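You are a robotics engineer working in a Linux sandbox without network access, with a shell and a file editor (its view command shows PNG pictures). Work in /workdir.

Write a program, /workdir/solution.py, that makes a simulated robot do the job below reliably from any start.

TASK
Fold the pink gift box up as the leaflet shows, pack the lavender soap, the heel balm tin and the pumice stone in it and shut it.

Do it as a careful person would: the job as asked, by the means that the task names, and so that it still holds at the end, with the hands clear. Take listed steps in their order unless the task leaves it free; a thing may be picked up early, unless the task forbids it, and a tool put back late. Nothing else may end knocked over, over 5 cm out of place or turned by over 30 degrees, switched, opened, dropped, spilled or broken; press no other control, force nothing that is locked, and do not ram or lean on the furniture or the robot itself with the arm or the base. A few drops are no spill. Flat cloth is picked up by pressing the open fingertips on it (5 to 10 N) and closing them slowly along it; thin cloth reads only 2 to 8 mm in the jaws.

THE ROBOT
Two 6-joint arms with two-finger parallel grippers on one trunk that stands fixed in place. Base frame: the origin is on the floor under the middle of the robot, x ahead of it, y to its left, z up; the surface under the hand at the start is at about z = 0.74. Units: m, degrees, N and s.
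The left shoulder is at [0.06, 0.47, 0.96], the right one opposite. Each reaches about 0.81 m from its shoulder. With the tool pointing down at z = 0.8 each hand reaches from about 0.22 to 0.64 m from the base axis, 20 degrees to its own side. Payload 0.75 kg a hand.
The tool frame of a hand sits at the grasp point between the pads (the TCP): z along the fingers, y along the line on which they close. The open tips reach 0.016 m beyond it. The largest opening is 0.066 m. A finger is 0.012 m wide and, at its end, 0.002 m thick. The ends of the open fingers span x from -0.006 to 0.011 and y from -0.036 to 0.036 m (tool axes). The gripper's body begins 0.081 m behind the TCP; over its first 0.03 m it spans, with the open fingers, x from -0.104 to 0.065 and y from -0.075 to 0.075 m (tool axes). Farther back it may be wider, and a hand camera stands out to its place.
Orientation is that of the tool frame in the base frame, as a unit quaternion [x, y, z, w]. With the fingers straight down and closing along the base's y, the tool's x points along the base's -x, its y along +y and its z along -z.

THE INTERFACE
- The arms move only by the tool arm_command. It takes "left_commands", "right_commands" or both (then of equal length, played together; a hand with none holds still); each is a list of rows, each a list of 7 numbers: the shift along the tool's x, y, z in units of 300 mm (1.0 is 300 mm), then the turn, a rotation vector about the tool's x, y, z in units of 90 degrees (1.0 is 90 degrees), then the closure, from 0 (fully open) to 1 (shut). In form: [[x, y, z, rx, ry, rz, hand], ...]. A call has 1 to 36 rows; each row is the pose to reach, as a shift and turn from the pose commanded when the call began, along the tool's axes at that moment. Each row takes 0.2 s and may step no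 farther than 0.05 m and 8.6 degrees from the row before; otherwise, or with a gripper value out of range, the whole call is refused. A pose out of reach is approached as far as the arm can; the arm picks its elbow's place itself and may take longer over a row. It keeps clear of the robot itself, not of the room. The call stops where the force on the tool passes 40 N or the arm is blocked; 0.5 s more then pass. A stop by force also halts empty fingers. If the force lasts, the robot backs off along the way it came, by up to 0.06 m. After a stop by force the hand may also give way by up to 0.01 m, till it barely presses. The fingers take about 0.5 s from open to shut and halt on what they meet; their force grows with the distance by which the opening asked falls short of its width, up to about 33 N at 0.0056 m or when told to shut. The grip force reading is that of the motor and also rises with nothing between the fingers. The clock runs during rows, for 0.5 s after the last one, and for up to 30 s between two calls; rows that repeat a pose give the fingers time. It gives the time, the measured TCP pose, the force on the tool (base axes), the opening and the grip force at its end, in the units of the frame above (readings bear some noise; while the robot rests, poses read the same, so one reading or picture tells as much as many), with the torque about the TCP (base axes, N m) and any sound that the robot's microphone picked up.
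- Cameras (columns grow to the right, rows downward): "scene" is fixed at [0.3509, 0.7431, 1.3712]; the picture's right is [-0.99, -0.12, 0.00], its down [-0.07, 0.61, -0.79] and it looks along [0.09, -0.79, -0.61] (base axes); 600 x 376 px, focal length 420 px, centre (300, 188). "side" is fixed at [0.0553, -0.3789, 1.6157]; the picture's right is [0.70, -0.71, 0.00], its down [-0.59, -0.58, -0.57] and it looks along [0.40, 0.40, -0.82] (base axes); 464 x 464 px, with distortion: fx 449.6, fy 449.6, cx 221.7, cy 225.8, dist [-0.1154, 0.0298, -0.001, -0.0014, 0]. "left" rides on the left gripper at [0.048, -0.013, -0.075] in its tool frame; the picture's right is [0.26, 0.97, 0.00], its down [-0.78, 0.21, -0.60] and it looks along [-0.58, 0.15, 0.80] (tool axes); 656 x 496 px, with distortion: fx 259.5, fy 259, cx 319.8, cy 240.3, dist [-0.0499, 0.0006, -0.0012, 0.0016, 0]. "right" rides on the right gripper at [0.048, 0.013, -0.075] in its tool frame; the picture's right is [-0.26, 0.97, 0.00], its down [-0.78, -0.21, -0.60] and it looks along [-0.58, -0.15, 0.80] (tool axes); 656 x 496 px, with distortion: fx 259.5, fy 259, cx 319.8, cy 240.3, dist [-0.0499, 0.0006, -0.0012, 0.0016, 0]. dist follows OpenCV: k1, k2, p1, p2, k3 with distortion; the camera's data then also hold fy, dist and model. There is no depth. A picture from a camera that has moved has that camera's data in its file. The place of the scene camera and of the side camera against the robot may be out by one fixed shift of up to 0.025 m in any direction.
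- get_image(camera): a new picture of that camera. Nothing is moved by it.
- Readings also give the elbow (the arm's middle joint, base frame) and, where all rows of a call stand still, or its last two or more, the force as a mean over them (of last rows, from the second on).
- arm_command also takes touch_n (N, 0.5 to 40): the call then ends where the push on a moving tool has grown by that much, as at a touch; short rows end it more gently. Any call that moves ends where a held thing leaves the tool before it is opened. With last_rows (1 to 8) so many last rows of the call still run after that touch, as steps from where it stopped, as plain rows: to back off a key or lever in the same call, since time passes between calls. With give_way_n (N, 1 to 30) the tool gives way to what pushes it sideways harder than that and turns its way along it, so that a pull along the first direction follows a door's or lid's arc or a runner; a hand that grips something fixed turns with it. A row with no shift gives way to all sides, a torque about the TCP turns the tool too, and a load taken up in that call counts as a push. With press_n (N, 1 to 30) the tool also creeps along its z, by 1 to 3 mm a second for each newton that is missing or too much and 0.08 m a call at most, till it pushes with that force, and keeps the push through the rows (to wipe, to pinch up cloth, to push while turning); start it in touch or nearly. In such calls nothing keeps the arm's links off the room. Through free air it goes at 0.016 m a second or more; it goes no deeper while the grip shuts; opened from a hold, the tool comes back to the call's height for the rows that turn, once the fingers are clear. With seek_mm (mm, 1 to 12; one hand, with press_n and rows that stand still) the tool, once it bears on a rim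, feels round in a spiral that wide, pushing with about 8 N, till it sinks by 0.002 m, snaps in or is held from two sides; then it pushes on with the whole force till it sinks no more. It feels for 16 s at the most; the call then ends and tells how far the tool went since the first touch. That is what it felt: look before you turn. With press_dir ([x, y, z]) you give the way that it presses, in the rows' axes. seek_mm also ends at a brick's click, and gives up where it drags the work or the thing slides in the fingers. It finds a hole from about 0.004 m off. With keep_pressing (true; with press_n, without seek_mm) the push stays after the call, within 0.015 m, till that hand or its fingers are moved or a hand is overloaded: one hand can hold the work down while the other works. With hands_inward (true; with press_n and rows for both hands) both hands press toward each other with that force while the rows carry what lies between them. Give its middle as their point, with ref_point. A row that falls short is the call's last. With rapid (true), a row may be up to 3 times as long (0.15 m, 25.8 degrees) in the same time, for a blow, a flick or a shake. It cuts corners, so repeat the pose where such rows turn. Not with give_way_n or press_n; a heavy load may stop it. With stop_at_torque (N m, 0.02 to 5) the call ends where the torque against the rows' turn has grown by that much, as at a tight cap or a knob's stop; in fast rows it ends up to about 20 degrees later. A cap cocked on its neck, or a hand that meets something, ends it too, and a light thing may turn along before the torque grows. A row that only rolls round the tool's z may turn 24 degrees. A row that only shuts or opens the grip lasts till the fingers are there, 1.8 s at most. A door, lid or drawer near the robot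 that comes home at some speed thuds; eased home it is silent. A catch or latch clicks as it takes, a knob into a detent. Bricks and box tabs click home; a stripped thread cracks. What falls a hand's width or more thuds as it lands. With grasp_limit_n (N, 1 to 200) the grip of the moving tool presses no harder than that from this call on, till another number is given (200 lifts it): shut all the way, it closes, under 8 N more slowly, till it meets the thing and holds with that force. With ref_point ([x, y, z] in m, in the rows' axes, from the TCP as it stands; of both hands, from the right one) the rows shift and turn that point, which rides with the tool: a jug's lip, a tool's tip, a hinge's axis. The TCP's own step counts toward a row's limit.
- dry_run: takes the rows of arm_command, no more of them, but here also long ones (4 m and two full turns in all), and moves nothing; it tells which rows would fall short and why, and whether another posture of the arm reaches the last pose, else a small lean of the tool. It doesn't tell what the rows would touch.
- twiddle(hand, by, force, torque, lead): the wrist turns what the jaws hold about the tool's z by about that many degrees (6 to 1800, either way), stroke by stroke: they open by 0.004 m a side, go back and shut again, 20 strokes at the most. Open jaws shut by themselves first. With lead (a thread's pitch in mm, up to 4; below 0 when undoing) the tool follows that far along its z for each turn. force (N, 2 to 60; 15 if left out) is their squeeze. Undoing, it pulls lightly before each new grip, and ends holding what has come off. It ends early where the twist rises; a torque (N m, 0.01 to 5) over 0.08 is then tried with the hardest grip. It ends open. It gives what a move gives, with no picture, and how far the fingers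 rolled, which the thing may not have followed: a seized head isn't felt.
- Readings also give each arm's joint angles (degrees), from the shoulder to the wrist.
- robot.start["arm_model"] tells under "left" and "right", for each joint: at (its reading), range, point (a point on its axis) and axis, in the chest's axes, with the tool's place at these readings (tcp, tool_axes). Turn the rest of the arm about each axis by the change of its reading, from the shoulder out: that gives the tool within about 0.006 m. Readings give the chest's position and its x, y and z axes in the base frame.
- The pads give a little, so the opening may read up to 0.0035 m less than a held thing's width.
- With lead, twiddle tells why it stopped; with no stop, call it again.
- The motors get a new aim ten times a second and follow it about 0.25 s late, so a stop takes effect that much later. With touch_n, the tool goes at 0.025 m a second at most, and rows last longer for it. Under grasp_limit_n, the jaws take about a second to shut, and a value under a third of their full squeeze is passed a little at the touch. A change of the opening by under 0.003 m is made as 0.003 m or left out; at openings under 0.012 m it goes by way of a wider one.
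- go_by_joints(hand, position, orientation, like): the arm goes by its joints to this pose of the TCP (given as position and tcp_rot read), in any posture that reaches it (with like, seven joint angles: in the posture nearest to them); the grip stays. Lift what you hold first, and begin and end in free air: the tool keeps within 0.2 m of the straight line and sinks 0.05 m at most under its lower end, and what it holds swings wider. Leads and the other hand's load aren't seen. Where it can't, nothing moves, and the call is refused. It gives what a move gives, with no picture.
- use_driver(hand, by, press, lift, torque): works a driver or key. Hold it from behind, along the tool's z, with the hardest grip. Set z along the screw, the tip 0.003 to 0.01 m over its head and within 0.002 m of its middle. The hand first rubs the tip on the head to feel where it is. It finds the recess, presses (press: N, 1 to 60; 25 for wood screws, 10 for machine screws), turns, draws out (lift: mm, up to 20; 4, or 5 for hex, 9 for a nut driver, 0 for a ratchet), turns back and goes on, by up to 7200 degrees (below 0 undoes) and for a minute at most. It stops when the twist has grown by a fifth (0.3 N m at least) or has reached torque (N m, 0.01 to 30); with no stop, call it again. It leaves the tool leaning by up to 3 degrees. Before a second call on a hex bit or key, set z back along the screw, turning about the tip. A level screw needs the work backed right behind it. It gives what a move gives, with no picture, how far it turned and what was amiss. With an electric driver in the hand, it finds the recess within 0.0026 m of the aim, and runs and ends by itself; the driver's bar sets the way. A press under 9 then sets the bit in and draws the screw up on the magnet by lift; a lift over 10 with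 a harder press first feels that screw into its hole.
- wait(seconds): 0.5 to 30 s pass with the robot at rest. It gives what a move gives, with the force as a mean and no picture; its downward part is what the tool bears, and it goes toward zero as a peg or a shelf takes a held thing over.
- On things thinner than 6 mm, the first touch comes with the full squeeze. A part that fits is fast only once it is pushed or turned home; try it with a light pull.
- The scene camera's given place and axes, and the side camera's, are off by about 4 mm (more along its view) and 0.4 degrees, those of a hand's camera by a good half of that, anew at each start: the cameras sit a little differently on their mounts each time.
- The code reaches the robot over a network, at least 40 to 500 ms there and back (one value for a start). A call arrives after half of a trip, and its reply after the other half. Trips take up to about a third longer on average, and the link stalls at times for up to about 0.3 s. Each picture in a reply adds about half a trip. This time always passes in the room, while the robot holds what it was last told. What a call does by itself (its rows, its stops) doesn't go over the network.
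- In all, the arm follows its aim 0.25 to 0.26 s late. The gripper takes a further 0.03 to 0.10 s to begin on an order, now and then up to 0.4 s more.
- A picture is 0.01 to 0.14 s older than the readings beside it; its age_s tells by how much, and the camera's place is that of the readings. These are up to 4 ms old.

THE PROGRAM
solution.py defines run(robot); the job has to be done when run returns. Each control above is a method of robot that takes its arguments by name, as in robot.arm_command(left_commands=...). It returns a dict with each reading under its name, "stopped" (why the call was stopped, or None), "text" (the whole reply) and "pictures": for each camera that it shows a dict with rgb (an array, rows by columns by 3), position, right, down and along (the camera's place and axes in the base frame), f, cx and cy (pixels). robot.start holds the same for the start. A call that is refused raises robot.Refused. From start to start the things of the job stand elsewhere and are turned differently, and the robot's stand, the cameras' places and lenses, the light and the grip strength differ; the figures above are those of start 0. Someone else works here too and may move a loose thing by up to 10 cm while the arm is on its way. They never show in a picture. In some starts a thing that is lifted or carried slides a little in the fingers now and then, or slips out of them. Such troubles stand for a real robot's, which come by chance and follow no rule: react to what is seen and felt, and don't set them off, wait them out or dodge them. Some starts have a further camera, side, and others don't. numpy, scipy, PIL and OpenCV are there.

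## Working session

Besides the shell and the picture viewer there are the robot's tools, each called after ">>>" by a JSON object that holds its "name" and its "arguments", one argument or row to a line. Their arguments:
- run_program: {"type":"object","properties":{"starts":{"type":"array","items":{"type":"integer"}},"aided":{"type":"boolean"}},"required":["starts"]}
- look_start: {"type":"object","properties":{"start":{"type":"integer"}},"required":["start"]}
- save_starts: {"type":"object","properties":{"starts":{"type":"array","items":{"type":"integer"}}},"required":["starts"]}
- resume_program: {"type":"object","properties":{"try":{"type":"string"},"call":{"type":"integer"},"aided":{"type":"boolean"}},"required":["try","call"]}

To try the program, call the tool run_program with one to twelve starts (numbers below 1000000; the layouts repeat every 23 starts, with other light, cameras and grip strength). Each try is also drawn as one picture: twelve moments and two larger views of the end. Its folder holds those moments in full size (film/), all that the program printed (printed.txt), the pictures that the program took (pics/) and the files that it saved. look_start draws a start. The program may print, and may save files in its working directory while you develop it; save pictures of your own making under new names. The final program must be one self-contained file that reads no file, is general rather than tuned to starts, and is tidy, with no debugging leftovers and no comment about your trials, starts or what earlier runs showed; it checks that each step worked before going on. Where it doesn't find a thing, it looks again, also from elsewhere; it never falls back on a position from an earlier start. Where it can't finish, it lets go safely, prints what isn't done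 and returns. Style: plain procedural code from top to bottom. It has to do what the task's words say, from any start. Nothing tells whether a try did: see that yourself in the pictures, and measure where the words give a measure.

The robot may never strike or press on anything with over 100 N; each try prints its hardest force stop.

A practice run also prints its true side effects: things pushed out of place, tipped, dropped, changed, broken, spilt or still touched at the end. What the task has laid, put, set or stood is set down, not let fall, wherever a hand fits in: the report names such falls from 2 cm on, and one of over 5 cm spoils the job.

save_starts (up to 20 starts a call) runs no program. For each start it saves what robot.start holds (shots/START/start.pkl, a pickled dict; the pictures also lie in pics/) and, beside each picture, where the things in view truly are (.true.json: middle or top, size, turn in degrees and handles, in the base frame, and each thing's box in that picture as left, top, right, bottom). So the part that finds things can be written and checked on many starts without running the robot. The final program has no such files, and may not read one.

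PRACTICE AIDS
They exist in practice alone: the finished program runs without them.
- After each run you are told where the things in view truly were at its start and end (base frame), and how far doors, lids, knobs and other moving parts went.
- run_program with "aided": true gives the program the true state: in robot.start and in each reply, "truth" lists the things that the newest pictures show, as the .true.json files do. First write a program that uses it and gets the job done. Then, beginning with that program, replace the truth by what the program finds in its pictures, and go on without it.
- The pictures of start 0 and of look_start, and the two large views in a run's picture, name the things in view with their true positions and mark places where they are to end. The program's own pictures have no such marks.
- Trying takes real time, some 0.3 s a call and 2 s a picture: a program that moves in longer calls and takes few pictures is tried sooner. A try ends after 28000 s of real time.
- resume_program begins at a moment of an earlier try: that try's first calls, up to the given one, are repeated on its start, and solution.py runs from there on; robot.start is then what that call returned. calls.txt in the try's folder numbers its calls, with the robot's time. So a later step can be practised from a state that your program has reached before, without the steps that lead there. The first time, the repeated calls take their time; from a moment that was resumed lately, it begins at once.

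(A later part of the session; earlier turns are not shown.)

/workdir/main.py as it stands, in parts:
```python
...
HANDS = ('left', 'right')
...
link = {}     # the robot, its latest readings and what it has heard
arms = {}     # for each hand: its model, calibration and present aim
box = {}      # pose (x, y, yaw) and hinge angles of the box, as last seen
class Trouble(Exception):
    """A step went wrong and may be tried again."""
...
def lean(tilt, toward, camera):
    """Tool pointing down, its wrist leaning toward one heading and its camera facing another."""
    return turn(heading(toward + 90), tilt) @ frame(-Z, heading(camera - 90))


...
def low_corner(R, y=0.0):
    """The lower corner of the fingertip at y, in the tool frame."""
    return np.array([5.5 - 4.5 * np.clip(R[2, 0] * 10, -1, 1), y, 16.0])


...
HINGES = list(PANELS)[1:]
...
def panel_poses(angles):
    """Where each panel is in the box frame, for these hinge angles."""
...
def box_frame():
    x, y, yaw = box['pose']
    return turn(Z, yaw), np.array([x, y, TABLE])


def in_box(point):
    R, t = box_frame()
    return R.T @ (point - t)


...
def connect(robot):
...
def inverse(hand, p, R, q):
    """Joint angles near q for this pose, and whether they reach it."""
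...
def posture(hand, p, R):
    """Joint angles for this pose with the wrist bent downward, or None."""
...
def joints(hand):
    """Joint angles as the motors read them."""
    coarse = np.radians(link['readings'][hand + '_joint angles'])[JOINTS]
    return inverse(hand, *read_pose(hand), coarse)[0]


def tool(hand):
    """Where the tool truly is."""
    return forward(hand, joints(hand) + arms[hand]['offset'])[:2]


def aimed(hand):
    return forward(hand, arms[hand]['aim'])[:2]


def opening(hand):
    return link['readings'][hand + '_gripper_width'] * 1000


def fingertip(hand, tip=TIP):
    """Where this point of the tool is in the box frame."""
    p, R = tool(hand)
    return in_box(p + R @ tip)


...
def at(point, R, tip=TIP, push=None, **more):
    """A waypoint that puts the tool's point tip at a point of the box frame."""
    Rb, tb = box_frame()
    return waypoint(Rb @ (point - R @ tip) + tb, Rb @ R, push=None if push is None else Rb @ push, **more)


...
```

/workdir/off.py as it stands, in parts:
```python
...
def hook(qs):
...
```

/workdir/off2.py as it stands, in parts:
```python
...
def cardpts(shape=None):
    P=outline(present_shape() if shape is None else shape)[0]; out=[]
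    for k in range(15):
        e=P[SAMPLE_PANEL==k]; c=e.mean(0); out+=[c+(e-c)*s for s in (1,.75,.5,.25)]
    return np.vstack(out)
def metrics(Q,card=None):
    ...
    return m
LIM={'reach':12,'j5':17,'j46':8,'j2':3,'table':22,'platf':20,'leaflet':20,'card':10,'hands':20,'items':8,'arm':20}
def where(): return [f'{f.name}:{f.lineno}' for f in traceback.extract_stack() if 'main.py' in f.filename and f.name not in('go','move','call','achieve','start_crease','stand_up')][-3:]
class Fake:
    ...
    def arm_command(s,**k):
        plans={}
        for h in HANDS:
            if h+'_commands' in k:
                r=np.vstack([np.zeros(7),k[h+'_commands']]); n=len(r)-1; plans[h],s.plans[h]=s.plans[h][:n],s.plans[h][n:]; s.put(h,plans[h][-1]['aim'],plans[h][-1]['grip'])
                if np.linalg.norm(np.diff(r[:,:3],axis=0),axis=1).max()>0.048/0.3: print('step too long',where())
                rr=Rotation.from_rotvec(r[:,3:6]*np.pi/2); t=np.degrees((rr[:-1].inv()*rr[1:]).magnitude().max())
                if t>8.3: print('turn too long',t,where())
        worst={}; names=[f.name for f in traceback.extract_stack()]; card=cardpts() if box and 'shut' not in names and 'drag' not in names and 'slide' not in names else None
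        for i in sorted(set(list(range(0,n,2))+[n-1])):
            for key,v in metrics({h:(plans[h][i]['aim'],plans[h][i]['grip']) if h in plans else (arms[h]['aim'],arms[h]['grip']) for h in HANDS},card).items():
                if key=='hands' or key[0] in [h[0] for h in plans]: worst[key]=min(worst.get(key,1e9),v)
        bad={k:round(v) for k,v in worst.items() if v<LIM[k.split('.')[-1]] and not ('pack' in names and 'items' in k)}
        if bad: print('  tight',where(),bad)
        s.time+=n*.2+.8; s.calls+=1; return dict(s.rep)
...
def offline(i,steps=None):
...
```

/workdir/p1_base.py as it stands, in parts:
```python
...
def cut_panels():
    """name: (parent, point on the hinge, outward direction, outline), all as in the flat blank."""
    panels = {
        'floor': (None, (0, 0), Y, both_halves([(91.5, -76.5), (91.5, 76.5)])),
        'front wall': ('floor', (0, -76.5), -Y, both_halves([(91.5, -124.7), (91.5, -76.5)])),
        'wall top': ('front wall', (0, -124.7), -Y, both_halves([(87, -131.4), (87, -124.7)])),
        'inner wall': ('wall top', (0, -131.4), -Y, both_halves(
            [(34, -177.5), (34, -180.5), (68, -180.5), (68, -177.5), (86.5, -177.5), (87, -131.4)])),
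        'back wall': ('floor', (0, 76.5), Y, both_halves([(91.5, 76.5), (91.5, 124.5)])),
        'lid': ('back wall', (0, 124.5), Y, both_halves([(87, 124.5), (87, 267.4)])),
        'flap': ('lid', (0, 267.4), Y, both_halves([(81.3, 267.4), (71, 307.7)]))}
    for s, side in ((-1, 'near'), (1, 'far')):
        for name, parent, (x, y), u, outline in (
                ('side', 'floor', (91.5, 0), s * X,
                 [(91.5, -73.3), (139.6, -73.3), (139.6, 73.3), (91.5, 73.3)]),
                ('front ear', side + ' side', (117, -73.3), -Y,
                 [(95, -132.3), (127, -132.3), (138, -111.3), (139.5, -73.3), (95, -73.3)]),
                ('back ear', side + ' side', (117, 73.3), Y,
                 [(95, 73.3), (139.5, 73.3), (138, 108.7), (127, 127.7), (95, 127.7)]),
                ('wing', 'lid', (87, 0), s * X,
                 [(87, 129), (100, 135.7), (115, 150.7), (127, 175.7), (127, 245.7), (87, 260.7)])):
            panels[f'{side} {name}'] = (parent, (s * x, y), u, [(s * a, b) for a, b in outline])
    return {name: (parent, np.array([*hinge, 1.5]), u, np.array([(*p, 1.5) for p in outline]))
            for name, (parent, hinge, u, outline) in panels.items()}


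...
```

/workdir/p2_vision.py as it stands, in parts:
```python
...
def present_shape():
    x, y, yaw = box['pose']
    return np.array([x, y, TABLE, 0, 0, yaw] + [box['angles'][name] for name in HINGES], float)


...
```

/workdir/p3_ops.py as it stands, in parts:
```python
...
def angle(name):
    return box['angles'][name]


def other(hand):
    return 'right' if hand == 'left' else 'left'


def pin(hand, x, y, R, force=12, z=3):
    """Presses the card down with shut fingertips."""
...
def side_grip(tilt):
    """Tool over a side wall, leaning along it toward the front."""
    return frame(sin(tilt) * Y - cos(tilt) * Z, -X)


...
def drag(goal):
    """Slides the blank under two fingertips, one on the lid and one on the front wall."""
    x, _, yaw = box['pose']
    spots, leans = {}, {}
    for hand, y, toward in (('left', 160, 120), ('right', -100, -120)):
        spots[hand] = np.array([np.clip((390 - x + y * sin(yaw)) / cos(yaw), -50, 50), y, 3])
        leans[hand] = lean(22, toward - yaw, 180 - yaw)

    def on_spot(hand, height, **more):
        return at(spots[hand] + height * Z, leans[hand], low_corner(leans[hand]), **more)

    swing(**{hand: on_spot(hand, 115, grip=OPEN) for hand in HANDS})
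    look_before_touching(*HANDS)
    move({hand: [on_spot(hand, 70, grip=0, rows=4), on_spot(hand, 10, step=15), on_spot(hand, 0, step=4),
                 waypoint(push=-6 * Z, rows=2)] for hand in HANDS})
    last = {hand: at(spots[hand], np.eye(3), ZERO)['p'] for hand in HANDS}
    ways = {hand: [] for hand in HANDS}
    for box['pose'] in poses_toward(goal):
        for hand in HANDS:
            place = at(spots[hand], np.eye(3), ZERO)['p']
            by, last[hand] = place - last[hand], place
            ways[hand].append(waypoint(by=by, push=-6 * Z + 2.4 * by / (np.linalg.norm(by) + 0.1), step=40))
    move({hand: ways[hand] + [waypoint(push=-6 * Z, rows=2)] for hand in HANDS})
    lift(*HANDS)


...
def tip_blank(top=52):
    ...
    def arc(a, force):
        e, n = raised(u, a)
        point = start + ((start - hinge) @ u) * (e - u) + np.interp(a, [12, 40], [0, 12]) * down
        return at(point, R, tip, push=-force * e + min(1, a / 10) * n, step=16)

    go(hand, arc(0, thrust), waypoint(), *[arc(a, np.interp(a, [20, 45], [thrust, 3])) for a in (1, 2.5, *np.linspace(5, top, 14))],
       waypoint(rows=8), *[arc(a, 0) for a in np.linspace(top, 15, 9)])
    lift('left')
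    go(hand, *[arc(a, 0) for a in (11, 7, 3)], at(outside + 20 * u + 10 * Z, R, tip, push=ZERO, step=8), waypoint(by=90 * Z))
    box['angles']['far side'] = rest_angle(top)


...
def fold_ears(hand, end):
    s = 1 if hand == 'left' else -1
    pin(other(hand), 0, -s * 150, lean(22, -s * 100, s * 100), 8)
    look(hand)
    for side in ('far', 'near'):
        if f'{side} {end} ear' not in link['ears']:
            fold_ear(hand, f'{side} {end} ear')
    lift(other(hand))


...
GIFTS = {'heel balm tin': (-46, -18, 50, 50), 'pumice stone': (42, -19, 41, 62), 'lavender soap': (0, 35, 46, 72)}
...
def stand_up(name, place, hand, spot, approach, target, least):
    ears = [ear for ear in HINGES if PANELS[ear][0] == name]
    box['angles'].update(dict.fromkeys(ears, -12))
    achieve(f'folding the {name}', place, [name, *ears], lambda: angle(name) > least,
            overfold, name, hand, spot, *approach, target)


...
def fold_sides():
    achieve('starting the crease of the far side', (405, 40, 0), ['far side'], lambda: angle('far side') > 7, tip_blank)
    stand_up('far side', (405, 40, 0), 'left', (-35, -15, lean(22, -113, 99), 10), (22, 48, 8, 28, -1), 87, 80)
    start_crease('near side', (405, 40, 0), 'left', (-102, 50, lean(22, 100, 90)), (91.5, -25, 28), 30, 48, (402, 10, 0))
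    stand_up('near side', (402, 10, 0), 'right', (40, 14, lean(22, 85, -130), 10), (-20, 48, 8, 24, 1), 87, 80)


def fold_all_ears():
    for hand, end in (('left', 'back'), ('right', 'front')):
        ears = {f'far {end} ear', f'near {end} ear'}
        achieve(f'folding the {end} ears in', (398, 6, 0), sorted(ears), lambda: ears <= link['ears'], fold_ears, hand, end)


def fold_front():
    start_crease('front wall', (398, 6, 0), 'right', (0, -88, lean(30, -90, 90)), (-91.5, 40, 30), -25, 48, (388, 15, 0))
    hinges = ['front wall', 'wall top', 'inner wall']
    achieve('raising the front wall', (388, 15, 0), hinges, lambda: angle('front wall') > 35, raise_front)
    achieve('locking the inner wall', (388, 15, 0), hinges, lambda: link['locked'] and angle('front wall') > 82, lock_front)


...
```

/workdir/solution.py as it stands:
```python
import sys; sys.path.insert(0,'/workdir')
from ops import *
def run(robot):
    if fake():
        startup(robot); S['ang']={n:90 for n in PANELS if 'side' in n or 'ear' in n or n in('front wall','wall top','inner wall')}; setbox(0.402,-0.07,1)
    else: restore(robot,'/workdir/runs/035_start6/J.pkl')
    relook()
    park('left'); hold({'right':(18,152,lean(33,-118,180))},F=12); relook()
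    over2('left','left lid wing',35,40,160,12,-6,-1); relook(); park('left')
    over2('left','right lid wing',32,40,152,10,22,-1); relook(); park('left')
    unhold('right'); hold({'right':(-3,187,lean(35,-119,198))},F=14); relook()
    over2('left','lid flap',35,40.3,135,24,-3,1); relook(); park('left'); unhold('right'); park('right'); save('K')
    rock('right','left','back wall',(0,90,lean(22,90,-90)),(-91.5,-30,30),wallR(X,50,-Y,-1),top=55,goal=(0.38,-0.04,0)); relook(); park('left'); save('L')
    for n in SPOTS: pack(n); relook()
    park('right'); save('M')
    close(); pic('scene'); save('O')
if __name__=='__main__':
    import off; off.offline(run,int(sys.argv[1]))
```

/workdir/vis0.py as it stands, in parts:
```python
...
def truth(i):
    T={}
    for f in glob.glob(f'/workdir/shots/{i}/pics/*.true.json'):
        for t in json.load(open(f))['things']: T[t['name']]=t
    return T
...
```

```bash
cd /workdir && cat > opt2.py <<'E'
from off2 import *
connect(Fake(6))
SC={'reach':1,'j5':1,'j46':1.5,'table':0.8,'platf':0.8,'leaflet':0.7,'card':1.3,'hands':0.6,'j2':5,'items':1.3,'arm':0.6}
def score(h,ways,holder,hw,cards):
    qh=posture(holder,hw['p'],hw['R']); q=posture(h,ways[0]['p'],ways[0]['R']); worst={}
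    if qh is None or q is None: return -500,{}
    for w,c in zip(ways,cards):
        q,ok=inverse(h,w['p'],w['R'],q)
        if not ok: return -300,{}
        for k,v in metrics({h:(q,w['grip'] or 0),holder:(qh,0)},c).items(): worst[k]=min(worst.get(k,1e9),v)
    v=np.array([x*SC[k.split('.')[-1]] for k,x in worst.items()])
    return -np.log(np.exp(-v/5).sum())*5,{k:round(x) for k,x in worst.items() if x*SC[k.split('.')[-1]]<40}
def optimise(f,x0,lo,hi,n=260,seed=0):
    r=np.random.default_rng(seed); x=np.array(x0,float); lo,hi=np.array(lo,float),np.array(hi,float); best=f(x); print('start',best)
    for i in range(n):
        y=np.clip(x+(hi-lo)*r.normal(size=len(x))*0.3*(1-i/n*0.85)*(r.random(len(x))<0.35),lo,hi); s=f(y)
        if s[0]>best[0]: x,best=y,s
    return np.round(x),round(best[0],1),best[1]
def rockscore(name,holder,spot,point,tilt,top,ang):
    R=side_grip(tilt); ways=[at(point+75*Z,R,grip=36),at(point,R,grip=36)]; box['angles']=dict(dict.fromkeys(HINGES,0.0),**ang); cards=[cardpts()]*2; Rb,tb=box_frame()
    for a in (top/2,top):
        Rp,tp=panel_poses({name:a})[name]; ways.append(at(Rp.T@(point-tp),Rp.T@R)); box['angles'][name]=a
        cards.append((((cardpts()-tb)@Rb-tp)@Rp)@Rb.T+tb)
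    return score(other(holder),ways,holder,at(np.array([*spot[:2],3]),spot[2],low_corner(spot[2])),cards)
if __name__=='__main__':
    if sys.argv[1]=='near':
        def f(x):
            box['pose']=np.array([x[0],x[1],0]); return rockscore('near side','left',(-102,x[2],lean(*x[3:6])),np.array([91.5,x[6],28]),x[7],45,{'far side':90})
        print(*optimise(f,[405,40,50,22,100,90,-25,30],[400,30,10,0,40,-180,-45,0],[410,45,60,40,140,180,30,50],400))
    if sys.argv[1]=='front':
        def f(x):
            box['pose']=np.array([x[0],x[1],0]); return rockscore('front wall','right',(0,-88,lean(*x[2:5])),np.array([-91.5,x[5],30]),x[6],46,{n:88 for n in HINGES if 'side' in n or 'ear' in n})
        print(*optimise(f,[390,0,30,-90,90,10,-48],[385,-5,15,-120,-180,-20,-55],[395,10,45,-60,180,20,-30],400))
E
python3 opt2.py near & python3 opt2.py front; wait
```

```text
start (np.float64(2.822716901027249), {'l.j5': 28, 'l.j46': 21, 'l.table': 12, 'l.platf': 40, 'l.card': 4, 'l.arm': 61, 'r.j5': 30, 'r.table': 40, 'r.items': 15, 'hands': 57})
[385.  10.  26. -60. 166.  20. -33.] 13.0 {'l.reach': 18, 'l.j5': 22, 'l.j46': 19, 'l.platf': 36, 'l.card': 15, 'l.arm': 64, 'r.items': 25, 'r.card': 29, 'hands': 47}
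start (np.float64(7.304400520795339), {'r.reach': 21, 'r.j5': 16, 'r.j2': 8, 'r.card': 28, 'l.j5': 19, 'l.platf': 38, 'l.card': 16, 'hands': 16})
[400.  35.  60.  18.  76.  40. -45.  25.] 18.8 {'r.reach': 30, 'r.j5': 21, 'l.j5': 31, 'l.platf': 45, 'l.card': 24, 'hands': 57}
```

```bash
cd /workdir && python3 - <<'E'
s=open('p3_ops.py').read()
def rep(a,b):
    global s
    assert a in s,a
    s=s.replace(a,b)
rep("for hand, y, toward in (('left', 160, 120), ('right', -100, -120)):","for hand, y, tilt, toward in (('left', 160, 14, 120), ('right', -100, 22, -120)):")
rep("leans[hand] = lean(22, toward - yaw","leans[hand] = lean(tilt, toward - yaw")
rep("at(outside + 20 * u + 10 * Z","at(outside + 10 * u + 10 * Z")
rep("(405, 40, 0), 'left', (-102, 50, lean(22, 100, 90)), (91.5, -25, 28), 30, 48, (402, 10, 0))","(402, 36, 0), 'left', (-102, 58, lean(18, 76, 40)), (91.5, -40, 28), 25, 46, (404, 10, 0))")
rep("stand_up('near side', (402, 10, 0)","stand_up('near side', (406, 10, 0)")
rep("""    for hand, end in (('left', 'back'), ('right', 'front')):""","""    for hand, end, place in (('left', 'back', (402, 10, 0)), ('right', 'front', (382, 0, 0))):""")
rep("ears in', (398, 6, 0)","ears in', place")
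rep("pin(other(hand), 0, -s * 150,","pin(other(hand), 0, -s * 135,")
rep("(398, 6, 0), 'right', (0, -88, lean(30, -90, 90)), (-91.5, 40, 30), -25, 48,","(384, 4, 0), 'right', (0, -88, lean(26, -65, 166)), (-91.5, 18, 30), -35, 46,")
open('p3_ops.py','w').write(s)
E
./mk; python3 off2.py 6
```

```text
box [462.   -7.    0.7]
starting the crease of the far side
  tight ['run:1269', 'fold_sides:1220', 'tip_blank:862'] {'r.platf': 14}
    53 s
folding the far side
    37 s
starting the crease of the near side
    38 s
folding the near side
  tight ['run:1269', 'fold_sides:1223', 'overfold:909'] {'r.platf': 19}
  tight ['run:1269', 'fold_sides:1223', 'overfold:912'] {'hands': 18}
    36 s
folding the back ears in
    64 s
folding the front ears in
    82 s
starting the crease of the front wall
    34 s
raising the front wall
  tight ['run:1269', 'fold_front:1235', 'raise_front:989'] {'r.items': 0}
  tight ['run:1269', 'fold_front:1235', 'raise_front:991'] {'r.items': 2}
    33 s
locking the inner wall
  tight ['fold_front:1236', 'lock_front:1018', 'pin:749'] {'l.table': 21}
  tight ['run:1269', 'fold_front:1236', 'lock_front:1028'] {'l.table': 21}
  tight ['run:1269', 'fold_front:1236', 'lock_front:1032'] {'l.table': 21}
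  tight ['run:1269', 'fold_front:1236', 'lock_front:1032'] {'l.table': 21}
  tight ['run:1269', 'fold_front:1236', 'lock_front:1032'] {'l.table': 21}
  tight ['run:1269', 'fold_front:1236', 'lock_front:1032'] {'l.table': 21}
  tight ['run:1269', 'fold_front:1236', 'lock_front:1032'] {'l.table': 21}
  tight ['run:1269', 'fold_front:1236', 'lock_front:1032'] {'l.table': 21}
  tight ['run:1269', 'fold_front:1236', 'lock_front:1032'] {'l.table': 21}
  tight ['run:1269', 'fold_front:1236', 'lock_front:1032'] {'l.table': 21}
  tight ['run:1269', 'fold_front:1236', 'lock_front:1032'] {'l.table': 21}
  tight ['run:1269', 'fold_front:1236', 'lock_front:1036'] {'l.table': 21}
  tight ['fold_front:1236', 'lock_front:1042', 'lift:402'] {'l.table': 21}
    51 s
starting the crease of the far wing
    54 s
starting the crease of the near wing
    35 s
starting the crease of the flap
    40 s
folding the near wing
  tight ['fold_lid:1246', 'overfold:908', 'swing:374'] {'hands': 1}
  tight ['run:1269', 'fold_lid:1246', 'overfold:909'] {'hands': 3}
  tight ['run:1269', 'fold_lid:1246', 'overfold:912'] {'hands': 1}
  tight ['run:1269', 'fold_lid:1246', 'overfold:922'] {'hands': 0}
  tight ['fold_lid:1246', 'overfold:924', 'lift:402'] {'hands': 0}
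  tight ['survey:632', 'park:395', 'swing:374'] {'hands': 0}
    36 s
folding the far wing
folding the far wing: the left hand cannot reach [510. -29. 857.]
step too long ['run:1269', 'fold_lid:1247', 'back_off:418']
folding the far wing: the left hand cannot reach [510. -29. 857.]
step too long ['run:1269', 'fold_lid:1247', 'back_off:418']
folding the far wing: the left hand cannot reach [510. -29. 857.]
step too long ['run:1269', 'fold_lid:1247', 'back_off:418']
folding the far wing: the left hand cannot reach [510. -29. 857.]
step too long ['run:1269', 'fold_lid:1247', 'back_off:418']
Stopped at: folding the far wing. Not done: folding the lid, packing the gifts, shutting the box
calls 200 time 673 pics 135
```

```bash
cd /workdir && sed -i "s/('wing', 'lid', (87, 0), s \* X,/('wing', 'lid', (87, 200), s * X,/" p1_base.py && sed -i 's/(388, 15, 0)/(388, 26, 0)/g' p3_ops.py && ./mk && python3 - <<'E'
s=open('off2.py').read()
s=s.replace("print('step too long',where())","print('step too long',where(),h,np.linalg.norm(np.diff(r[:,:3],axis=0),axis=1)*300)").replace("'table':22","'table':20")
open('off2.py','w').write(s)
E
python3 off2.py 6 2>&1 | sed -n '/raising/,$p'
```

```text
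raising the front wall
  tight ['run:1269', 'fold_front:1235', 'raise_front:989'] {'r.items': 5}
  tight ['run:1269', 'fold_front:1235', 'raise_front:991'] {'r.items': 7}
    33 s
locking the inner wall
    51 s
starting the crease of the far wing
    54 s
starting the crease of the near wing
    35 s
starting the crease of the flap
    40 s
folding the near wing
    36 s
folding the far wing
    36 s
folding the flap
    34 s
starting the crease of the back wall
  tight ['fold_lid:1249', 'rock:881', 'lift:402'] {'l.card': 0}
    38 s
packing the heel balm tin
    23 s
packing the pumice stone
    25 s
packing the lavender soap
    25 s
shutting the lid
  tight ['run:1269', 'shut_lid:1258', 'shut:1168'] {'r.items': 8}
    68 s
The box is folded, packed and shut.
calls 253 time 846 pics 150
```

```bash
cd /workdir && cat > hook.py <<'E'


# ================================================================ development hook
import pickle, time, sys, traceback
np.set_printoptions(linewidth=200, suppress=True, precision=1)
_D = dict(T={}, n=0, step=0, pics=0, looks=[], t0=time.time())
_f = open('log.txt', 'w')
def _log(*a): print(*a, file=_f, flush=True)
def _tn(n): return {'flap': 'lid flap'}.get(n, n.replace('near', 'left').replace('far', 'right').replace('wing', 'lid wing'))
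def _sn(n): return ''.join(w[0] for w in n.split()) if ' ' in n else n
def _tpose():
    T = _D['T']
    if 'pink gift box' not in T: return None
    b = T['pink gift box']; return np.array([b['centre'][0] * 1000, b['centre'][1] * 1000, b['yaw']])
def _tang(*names): return ' '.join(f"{_sn(n)}={_D['T'][_tn(n)]['now']:.0f}" for n in names if _tn(n) in _D['T'])
def _caller(): return '/'.join([f.name for f in traceback.extract_stack() if not f.name.startswith(('_', '<')) and f.name not in ('go', 'move', 'call', 'run', 'achieve', 'start_crease', 'stand_up', 'look', 'look_before_touching')][-2:])
_call0, _look0, _achieve0, _picture0, _refine0, _solve0, _gifts0, _move0 = call, look, achieve, picture, refine, solve_calibration, find_gifts, move
def _call(name, **k):
    _D['n'] += 1; rep = _call0(name, **k)
    for t in rep.get('truth', []) or []: _D['T'][t['name'].replace('pink gift box ', '')] = t
    if rep.get('stopped'): _log('   STOP', _D['n'], _caller(), rep['stopped'][:110])
    for l in rep['text'].split('\n'):
        if 'heard' in l or 'short' in l: _log('   TXT', _D['n'], _caller(), l[:150])
    if name == 'wait' and _D.get('hinges'): _log('   held', _tang(*_D['hinges']))
    return rep
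def _move(ways, slips=0):
    _move0(ways, slips); c = _caller()
    for h in ways:
        e = tool(h)[0] - aimed(h)[0]; F = np.array(link['readings'][h + '_ft_force'])
        _D.setdefault('hist', []).append((h, arms[h]['aim'] - arms[h]['offset'], arms[h]['command'], joints(h), F, arms[h]['push'], arms[h]['lag']))
        if any(v in c for v in VERBOSE): _log('     .', _D['n'], c, h[0], 'tip', fingertip(h), 'err', e, 'F', F, f'w={opening(h):.1f}', _tang(*_D.get('hinges', [])), _tpose())
def _picture(camera):
    pic = _picture0(camera); _D['pics'] += 1; _D.setdefault('recent', []).append((_D['pics'], camera, pic['R'], pic['t'])); return pic
def _refine(*a, **k):
    r = _refine0(*a, **k); _D['fit'] = r[1:]; return r
def _look(*hands, bent=()):
    _D['recent'] = []; before = present_shape(); ok = False
    try: _look0(*hands, bent=bent); ok = True
    finally:
        tp, T = _tpose(), _D['T']; truth = {n: T[_tn(n)]['now'] for n in HINGES if _tn(n) in T}
        _D['looks'].append(dict(pics=_D['recent'], before=before, bent=list(bent), after=present_shape(), pose=tp, angles=truth, where=_caller(), ok=ok))
        e = 0 * box['pose'] if tp is None else box['pose'] - tp
        odd = ' '.join(f'{_sn(n)}={angle(n):.0f}' + (f'({truth[n]:.0f})' if n in truth else '') for n in HINGES if n in bent or abs(angle(n) - truth.get(n, angle(n))) > 6)
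        if len(hands) == 2 or not ok or np.abs(e).max() > 2.2 or _D['fit'][1] < 0.85:
            _log(f"  {len(_D['looks']) - 1} {_caller().split('/')[-1]}{'' if ok else ' FAILED'}", box['pose'], 'err', e, f"{_D['fit'][0]}/{_D['fit'][1]:.2f}", odd)
def _solve(views):
    w = _solve0(views); _D['views'] = views
    _D['cal'] = f"calib {len(views)} worst {w:.1f} err {None if _tpose() is None else box['pose'] - _tpose()} " + ' '.join(f"{np.degrees(arms[h]['offset'])}{arms[h]['mount']}" for h in HANDS); return w
def _gifts(pic):
    g = _gifts0(pic); T = _D['T']
    _log('   gifts', _D['pics'], pic['camera'], *[f"{n[:4]} {p - np.r_[np.array(T[n]['centre'][:2]) * 1000, p[2] - (p[2] - T[n]['yaw'] + 90) % 180 + 90] if n in T else p}" for n, p in g.items()]); return g
def _dump():
    pickle.dump(dict(looks=_D['looks'], hist=_D.get('hist'), views=_D.get('views'), arms=arms), open('looks.pkl', 'wb'))
class _End(BaseException): pass
def _achieve(what, place, hinges, *a):
    _D['step'] += 1
    if RESUME and _D['step'] < RESUME[1]: return
    if RESUME and _D['step'] == RESUME[1]:
        s = pickle.load(open(f'/workdir/runs/{RESUME[0]}/s{RESUME[1]}.pkl', 'rb')); arms.update(s['arms']); box.update(s['box']); link.update(s['link']); _D.update(n=s['n'], T=s['T'])
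    if _D['step'] > LAST: raise _End
    if 'cal' in _D: _log(_D.pop('cal'))
    pickle.dump(dict(arms=arms, box=box, link={k: v for k, v in link.items() if k != 'robot'}, n=_D['n'], T=_D['T']), open(f"s{_D['step']}.pkl", 'wb')); _dump()
    _log(f"S{_D['step']} call {_D['n']} t={link['readings']['time_s']:.0f} real={time.time() - _D['t0']:.0f} {what}"); _D['hinges'] = hinges
    _achieve0(what, place, hinges, *a)
call, look, achieve, picture, refine, solve_calibration, find_gifts, move = _call, _look, _achieve, _picture, _refine, _solve, _gifts, _move
_print0, _run0 = print, run
def print(*a, **k):
    _print0(*a, **k)
    if 'file' not in k: _print0('!!', *a, file=_f, flush=True)
def run(robot):
    global get_ready
    if RESUME: get_ready = lambda: box.update(angles={})
    for t in robot.start.get('truth', []) or []: _D['T'][t['name'].replace('pink gift box ', '')] = t
    _log('clock', time.strftime('%H:%M:%S'))
    try: _run0(robot)
    except _End: pass
    except Exception: _log(traceback.format_exc())
    _dump(); _log(f"END t={link['readings']['time_s']:.0f} real={time.time() - _D['t0']:.0f}", _tang(*HINGES), *[f"{n[:4]} {in_box(np.array(_D['T'][n]['centre']) * 1000)}" for n in GIFTS if n in _D['T'] and 'pose' in box])
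E
cat > mk <<'E'
#!/bin/bash
# ./mk [LAST] [RESUME] [VERBOSE]
cd /workdir; cat p1_base.py p2_vision.py p3_ops.py > main.py; python3 -m py_compile main.py
(cat main.py; echo; echo "LAST, RESUME, VERBOSE = ${1:-99}, ${2:-None}, ${3:-[]}"; cat hook.py) > solution.py; python3 -m py_compile solution.py
E
./mk 4 None "['tip_blank']"; cat > t3.py <<'E'
import off2
from off2 import *
def boom(*a,**k):
    pin('right',18,152,lean(33,-118,180),12); raise Trouble('x')
M.tip_blank=boom
offline(6,['fold_sides'])
E
python3 t3.py | head
```

```text
box [462.   -7.    0.7]
starting the crease of the far side
starting the crease of the far side: the right hand cannot reach [429. 184. 874.]
starting the crease of the far side: the right hand cannot reach [429. 184. 874.]
starting the crease of the far side: the right hand cannot reach [429. 184. 874.]
starting the crease of the far side: the right hand cannot reach [429. 184. 874.]
Stopped at: starting the crease of the far side. Not done: folding the sides, folding the ears, folding the front wall, folding the lid, packing the gifts, shutting the box
calls 19 time 38 pics 18
```

>>> {"name": "run_program", "arguments": {
  "starts": [0,8,11,18],
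  "aided": true
}}

```text
start 0: the program ran to its end; ended at 219 s after 145 calls; force stops 0; side effects: none; picture: runs/038_start0/film.png
truly, at the start (base frame, m): pink gift box middle [0.387, 0.055, 0.741], turned -22.0 degrees; lavender soap middle [0.637, -0.223, 0.752], turned -93.0 degrees; pink gift box inside top [0.388, 0.056, 0.743], turned -22.0 degrees; heel balm tin middle [0.539, -0.236, 0.752], turned -118.0 degrees; pumice stone middle [0.375, -0.272, 0.751], turned -98.0 degrees; pink gift box left side middle [0.279, 0.097, 0.741], turned to 0.0 degrees (shut 90.0, open 0.0); pink gift box back wall middle [0.424, 0.149, 0.741], turned to -0.0 degrees (shut 90.0, open 0.0); pink gift box left back ear middle [0.316, 0.19, 0.741], turned to 0.0 degrees (shut 90.0, open 0.0); pink gift box front wall middle [0.35, -0.039, 0.741], turned to -0.0 degrees (shut 90.0, open 0.0); pink gift box left front ear middle [0.242, 0.002, 0.741], turned to -0.0 degrees (shut 90.0, open 0.0); pink gift box wall top middle [0.34, -0.064, 0.741], turned to -0.0 degrees (shut 90.0, open 0.0); pink gift box right side middle [0.495, 0.012, 0.741], turned to 0.0 degrees (shut 90.0, open 0.0); pink gift box inner wall middle [0.33, -0.089, 0.741], turned to 0.0 degrees (shut 90.0, open 0.0); pink gift box right back ear middle [0.531, 0.106, 0.741], turned to 0.0 degrees (shut 90.0, open 0.0); pink gift box lid middle [0.459, 0.237, 0.741], turned to 0.0 degrees (shut 90.0, open 0.0); pink gift box right front ear middle [0.457, -0.083, 0.741], turned to -0.0 degrees (shut 90.0, open 0.0)
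truly, at the end (base frame, m): pink gift box middle [0.402, 0.009, 0.742], turned 0.0 degrees; lavender soap middle [0.637, -0.223, 0.752], turned -93.0 degrees; pink gift box inside top [0.402, 0.011, 0.743], turned 0.0 degrees; heel balm tin middle [0.539, -0.236, 0.752], turned -118.0 degrees; pumice stone middle [0.375, -0.272, 0.751], turned -98.0 degrees; pink gift box lid flap middle [0.402, 0.297, 0.742], turned to 0.0 degrees (shut 90.0, open 0.0); pink gift box lid middle [0.402, 0.206, 0.742], turned to -0.0 degrees (shut 90.0, open 0.0); pink gift box inner wall middle [0.402, -0.146, 0.742], turned to -0.0 degrees (shut 90.0, open 0.0); pink gift box left lid wing middle [0.297, 0.209, 0.742], turned to 1.4 degrees (shut 90.0, open 0.0); pink gift box wall top middle [0.402, -0.119, 0.742], turned to 0.1 degrees (shut 90.0, open 0.0); pink gift box left front ear middle [0.303, -0.092, 0.765], turned to -13.0 degrees (shut 90.0, open 0.0); pink gift box front wall middle [0.402, -0.091, 0.742], turned to 0.0 degrees (shut 90.0, open 0.0); pink gift box right lid wing middle [0.507, 0.209, 0.742], turned to 1.3 degrees (shut 90.0, open 0.0); pink gift box right front ear middle [0.5, -0.093, 0.765], turned to -8.0 degrees (shut 90.0, open 0.0); pink gift box left back ear middle [0.303, 0.109, 0.765], turned to -13.0 degrees (shut 90.0, open 0.0); pink gift box back wall middle [0.402, 0.11, 0.742], turned to 0.0 degrees (shut 90.0, open 0.0)
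truly, parts that move: pink gift box left side turns from 90 (shut) to 0 (open) degrees: 0 at the start, 0 to 146.9 on the way, 86.1 at the end; pink gift box back wall turns from 90 (shut) to 0 (open) degrees: -0 at the start, -0 to 4.6 on the way, 0 at the end; pink gift box left back ear turns from 90 (shut) to 0 (open) degrees: 0 at the start, -28.6 to 1.4 on the way, -13 at the end; pink gift box front wall turns from 90 (shut) to 0 (open) degrees: -0 at the start, -0 to 0.2 on the way, 0 at the end; pink gift box left front ear turns from 90 (shut) to 0 (open) degrees: -0 at the start, -28.7 to 0.2 on the way, -13 at the end; pink gift box wall top turns from 90 (shut) to 0 (open) degrees: -0 at the start, -0 to 0.1 on the way, 0.1 at the end; pink gift box right side turns from 90 (shut) to 0 (open) degrees: 0 at the start, 0 to 144 on the way, 84.6 at the end; pink gift box inner wall turns from 90 (shut) to 0 (open) degrees: 0 at the start, 0 to 0 on the way, -0 at the end

start 8: the program ran to its end; ended at 309 s after 196 calls; force stops 0; side effects: none; picture: runs/038_start8/film.png
truly, at the start (base frame, m): pink gift box middle [0.356, -0.052, 0.741], turned 14.0 degrees; lavender soap middle [0.522, -0.252, 0.752], turned -96.0 degrees; pink gift box inside top [0.356, -0.05, 0.743], turned 14.0 degrees; heel balm tin middle [0.436, -0.294, 0.752], turned -84.0 degrees; pumice stone middle [0.364, -0.29, 0.751], turned -90.0 degrees; pink gift box left side middle [0.244, -0.08, 0.741], turned to 0.0 degrees (shut 90.0, open 0.0); pink gift box left back ear middle [0.22, 0.017, 0.741], turned to 0.0 degrees (shut 90.0, open 0.0); pink gift box back wall middle [0.332, 0.046, 0.741], turned to -0.0 degrees (shut 90.0, open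 0.0); pink gift box left front ear middle [0.269, -0.179, 0.741], turned to -0.0 degrees (shut 90.0, open 0.0); pink gift box left lid wing middle [0.205, 0.116, 0.741], turned to 0.0 degrees (shut 90.0, open 0.0); pink gift box front wall middle [0.38, -0.15, 0.741], turned to -0.0 degrees (shut 90.0, open 0.0); pink gift box lid middle [0.308, 0.138, 0.741], turned to -0.0 degrees (shut 90.0, open 0.0); pink gift box wall top middle [0.387, -0.176, 0.741], turned to -0.0 degrees (shut 90.0, open 0.0); pink gift box right side middle [0.468, -0.024, 0.741], turned to 0.0 degrees (shut 90.0, open 0.0); pink gift box right back ear middle [0.444, 0.073, 0.741], turned to 0.0 degrees (shut 90.0, open 0.0); pink gift box inner wall middle [0.394, -0.202, 0.741], turned to -0.0 degrees (shut 90.0, open 0.0)
truly, at the end (base frame, m): pink gift box middle [0.399, 0.015, 0.741], turned 1.0 degrees; lavender soap middle [0.522, -0.252, 0.752], turned -96.0 degrees; pink gift box inside top [0.399, 0.017, 0.743], turned 1.0 degrees; heel balm tin middle [0.436, -0.294, 0.752], turned -84.0 degrees; pumice stone middle [0.364, -0.29, 0.751], turned -90.0 degrees; pink gift box lid flap middle [0.393, 0.302, 0.742], turned to 0.1 degrees (shut 90.0, open 0.0); pink gift box lid middle [0.395, 0.211, 0.742], turned to -1.0 degrees (shut 90.0, open 0.0); pink gift box inner wall middle [0.403, -0.14, 0.742], turned to -0.0 degrees (shut 90.0, open 0.0); pink gift box wall top middle [0.402, -0.113, 0.742], turned to 0.1 degrees (shut 90.0, open 0.0); pink gift box left front ear middle [0.306, -0.089, 0.765], turned to -0.9 degrees (shut 90.0, open 0.0); pink gift box left lid wing middle [0.29, 0.212, 0.743], turned to 1.4 degrees (shut 90.0, open 0.0); pink gift box front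 wall middle [0.402, -0.085, 0.742], turned to 0.0 degrees (shut 90.0, open 0.0); pink gift box right lid wing middle [0.5, 0.217, 0.742], turned to 1.2 degrees (shut 90.0, open 0.0); pink gift box right front ear middle [0.501, -0.084, 0.765], turned to -12.3 degrees (shut 90.0, open 0.0); pink gift box left back ear middle [0.302, 0.113, 0.765], turned to -0.9 degrees (shut 90.0, open 0.0); pink gift box back wall middle [0.397, 0.116, 0.742], turned to 0.9 degrees (shut 90.0, open 0.0)
truly, parts that move: pink gift box left side turns from 90 (shut) to 0 (open) degrees: 0 at the start, 0 to 138.7 on the way, 81.9 at the end; pink gift box left back ear turns from 90 (shut) to 0 (open) degrees: 0 at the start, -8.7 to 1.4 on the way, -0.9 at the end; pink gift box back wall turns from 90 (shut) to 0 (open) degrees: -0 at the start, -0.1 to 8.5 on the way, 0.9 at the end; pink gift box left front ear turns from 90 (shut) to 0 (open) degrees: -0 at the start, -8.7 to 0.8 on the way, -0.9 at the end; pink gift box left lid wing turns from 90 (shut) to 0 (open) degrees: 0 at the start, 0 to 2.9 on the way, 1.4 at the end; pink gift box front wall turns from 90 (shut) to 0 (open) degrees: -0 at the start, -0 to 1.2 on the way, 0 at the end; pink gift box lid turns from 90 (shut) to 0 (open) degrees: -0 at the start, -1 to 1.4 on the way, -1 at the end; pink gift box wall top turns from 90 (shut) to 0 (open) degrees: -0 at the start, -0 to 0.1 on the way, 0.1 at the end
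folding the near side: stopped in row 4 (right hand): the held thing left the tool; the commanded pose is now the measured one

start 11: the program ran to its end; ended at 291 s after 191 calls; force stops 0; side effects: none; picture: runs/038_start11/film.png
truly, at the start (base frame, m): pink gift box middle [0.374, -0.004, 0.741], turned 9.0 degrees; lavender soap middle [0.553, -0.231, 0.752], turned -61.0 degrees; pink gift box inside top [0.373, -0.002, 0.743], turned 9.0 degrees; heel balm tin middle [0.437, -0.299, 0.752], turned -70.0 degrees; pumice stone middle [0.34, -0.331, 0.751], turned -85.0 degrees; pink gift box back wall middle [0.358, 0.095, 0.741], turned to -0.0 degrees (shut 90.0, open 0.0); pink gift box left side middle [0.259, -0.023, 0.741], turned to 0.0 degrees (shut 90.0, open 0.0); pink gift box left back ear middle [0.244, 0.076, 0.741], turned to 0.0 degrees (shut 90.0, open 0.0); pink gift box front wall middle [0.39, -0.104, 0.741], turned to -0.0 degrees (shut 90.0, open 0.0); pink gift box right side middle [0.488, 0.014, 0.741], turned to 0.0 degrees (shut 90.0, open 0.0); pink gift box right back ear middle [0.472, 0.113, 0.741], turned to 0.0 degrees (shut 90.0, open 0.0); pink gift box lid middle [0.342, 0.19, 0.741], turned to 0.0 degrees (shut 90.0, open 0.0); pink gift box wall top middle [0.394, -0.131, 0.741], turned to -0.0 degrees (shut 90.0, open 0.0); pink gift box left front ear middle [0.276, -0.124, 0.741], turned to -0.0 degrees (shut 90.0, open 0.0); pink gift box left lid wing middle [0.238, 0.176, 0.741], turned to 0.0 degrees (shut 90.0, open 0.0); pink gift box inner wall middle [0.398, -0.157, 0.741], turned to 0.0 degrees (shut 90.0, open 0.0)
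truly, at the end (base frame, m): pink gift box middle [0.398, 0.014, 0.741], turned 1.0 degrees; lavender soap middle [0.553, -0.231, 0.752], turned -61.0 degrees; pink gift box inside top [0.398, 0.016, 0.743], turned 1.0 degrees; heel balm tin middle [0.437, -0.299, 0.752], turned -70.0 degrees; pumice stone middle [0.34, -0.331, 0.751], turned -85.0 degrees; pink gift box lid flap middle [0.393, 0.301, 0.742], turned to 0.1 degrees (shut 90.0, open 0.0); pink gift box lid middle [0.395, 0.21, 0.742], turned to -0.7 degrees (shut 90.0, open 0.0); pink gift box inner wall middle [0.401, -0.141, 0.742], turned to -0.0 degrees (shut 90.0, open 0.0); pink gift box left lid wing middle [0.289, 0.211, 0.743], turned to 1.4 degrees (shut 90.0, open 0.0); pink gift box wall top middle [0.401, -0.114, 0.742], turned to 0.1 degrees (shut 90.0, open 0.0); pink gift box left front ear middle [0.292, -0.084, 0.767], turned to -39.4 degrees (shut 90.0, open 0.0); pink gift box front wall middle [0.4, -0.087, 0.742], turned to 0.0 degrees (shut 90.0, open 0.0); pink gift box right lid wing middle [0.5, 0.215, 0.743], turned to 1.3 degrees (shut 90.0, open 0.0); pink gift box right front ear middle [0.499, -0.086, 0.765], turned to -9.1 degrees (shut 90.0, open 0.0); pink gift box left back ear middle [0.289, 0.106, 0.766], turned to -39.5 degrees (shut 90.0, open 0.0); pink gift box back wall middle [0.396, 0.115, 0.742], turned to 0.8 degrees (shut 90.0, open 0.0)
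truly, parts that move: pink gift box back wall turns from 90 (shut) to 0 (open) degrees: -0 at the start, -0 to 9.1 on the way, 0.8 at the end; pink gift box left side turns from 90 (shut) to 0 (open) degrees: 0 at the start, 0 to 158.9 on the way, 93.1 at the end; pink gift box left back ear turns from 90 (shut) to 0 (open) degrees: 0 at the start, -72.2 to 1.5 on the way, -39.5 at the end; pink gift box front wall turns from 90 (shut) to 0 (open) degrees: -0 at the start, -0.1 to 0.7 on the way, 0 at the end; pink gift box right side turns from 90 (shut) to 0 (open) degrees: 0 at the start, 0 to 144.5 on the way, 85 at the end; pink gift box right back ear turns from 90 (shut) to 0 (open) degrees: 0 at the start, -23 to 0.8 on the way, -9.1 at the end; pink gift box lid turns from 90 (shut) to 0 (open) degrees: 0 at the start, -0.7 to 1.4 on the way, -0.7 at the end; pink gift box wall top turns from 90 (shut) to 0 (open) degrees: -0 at the start, -0 to 0.2 on the way, 0.1 at the end

start 18: the program ran to its end; ended at 248 s after 158 calls; force stops 0; side effects: none; picture: runs/038_start18/film.png
truly, at the start (base frame, m): pink gift box middle [0.461, 0.028, 0.741], turned -8.0 degrees; lavender soap middle [0.497, -0.349, 0.752], turned -72.0 degrees; pink gift box inside top [0.461, 0.03, 0.743], turned -8.0 degrees; heel balm tin middle [0.561, -0.229, 0.752], turned -70.0 degrees; pumice stone middle [0.378, -0.257, 0.751], turned -83.0 degrees; pink gift box left side middle [0.347, 0.044, 0.741], turned to 0.0 degrees (shut 90.0, open 0.0); pink gift box left front ear middle [0.333, -0.058, 0.741], turned to -0.0 degrees (shut 90.0, open 0.0); pink gift box left back ear middle [0.36, 0.143, 0.741], turned to 0.0 degrees (shut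 90.0, open 0.0); pink gift box front wall middle [0.448, -0.072, 0.741], turned to -0.0 degrees (shut 90.0, open 0.0); pink gift box back wall middle [0.475, 0.128, 0.741], turned to -0.0 degrees (shut 90.0, open 0.0); pink gift box wall top middle [0.444, -0.099, 0.741], turned to -0.0 degrees (shut 90.0, open 0.0); pink gift box inner wall middle [0.441, -0.126, 0.741], turned to 0.0 degrees (shut 90.0, open 0.0); pink gift box left lid wing middle [0.383, 0.24, 0.741], turned to 0.0 degrees (shut 90.0, open 0.0); pink gift box right side middle [0.576, 0.013, 0.741], turned to 0.0 degrees (shut 90.0, open 0.0); pink gift box lid middle [0.487, 0.223, 0.741], turned to 0.0 degrees (shut 90.0, open 0.0); pink gift box right front ear middle [0.562, -0.089, 0.741], turned to -0.0 degrees (shut 90.0, open 0.0)
truly, at the end (base frame, m): pink gift box middle [0.403, 0.011, 0.742], turned 1.0 degrees; lavender soap middle [0.497, -0.349, 0.752], turned -72.0 degrees; pink gift box inside top [0.403, 0.013, 0.743], turned 1.0 degrees; heel balm tin middle [0.561, -0.229, 0.752], turned -70.0 degrees; pumice stone middle [0.378, -0.257, 0.751], turned -83.0 degrees; pink gift box lid flap middle [0.398, 0.298, 0.742], turned to 0.6 degrees (shut 90.0, open 0.0); pink gift box lid middle [0.4, 0.207, 0.742], turned to -0.4 degrees (shut 90.0, open 0.0); pink gift box inner wall middle [0.406, -0.144, 0.742], turned to -0.0 degrees (shut 90.0, open 0.0); pink gift box wall top middle [0.405, -0.117, 0.742], turned to 0.1 degrees (shut 90.0, open 0.0); pink gift box left lid wing middle [0.295, 0.208, 0.742], turned to 1.4 degrees (shut 90.0, open 0.0); pink gift box left front ear middle [0.3, -0.09, 0.765], turned to -28.1 degrees (shut 90.0, open 0.0); pink gift box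 front wall middle [0.405, -0.09, 0.742], turned to 0.2 degrees (shut 90.0, open 0.0); pink gift box right front ear middle [0.504, -0.089, 0.765], turned to -12.2 degrees (shut 90.0, open 0.0); pink gift box right lid wing middle [0.505, 0.212, 0.742], turned to 1.3 degrees (shut 90.0, open 0.0); pink gift box left back ear middle [0.297, 0.106, 0.765], turned to -28.1 degrees (shut 90.0, open 0.0); pink gift box back wall middle [0.401, 0.112, 0.742], turned to 0.3 degrees (shut 90.0, open 0.0)
truly, parts that move: pink gift box left side turns from 90 (shut) to 0 (open) degrees: 0 at the start, -0.2 to 153.8 on the way, 89.9 at the end; pink gift box left front ear turns from 90 (shut) to 0 (open) degrees: -0 at the start, -55.7 to -0 on the way, -28.1 at the end; pink gift box left back ear turns from 90 (shut) to 0 (open) degrees: 0 at the start, -55.6 to 1.7 on the way, -28.1 at the end; pink gift box front wall turns from 90 (shut) to 0 (open) degrees: -0 at the start, -0 to 0.5 on the way, 0.2 at the end; pink gift box back wall turns from 90 (shut) to 0 (open) degrees: -0 at the start, -0 to 5.2 on the way, 0.3 at the end; pink gift box wall top turns from 90 (shut) to 0 (open) degrees: -0 at the start, -0 to 0.1 on the way, 0.1 at the end; pink gift box inner wall turns from 90 (shut) to 0 (open) degrees: 0 at the start, 0 to 0 on the way, -0 at the end; pink gift box left lid wing turns from 90 (shut) to 0 (open) degrees: 0 at the start, 0 to 3.2 on the way, 1.4 at the end
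```

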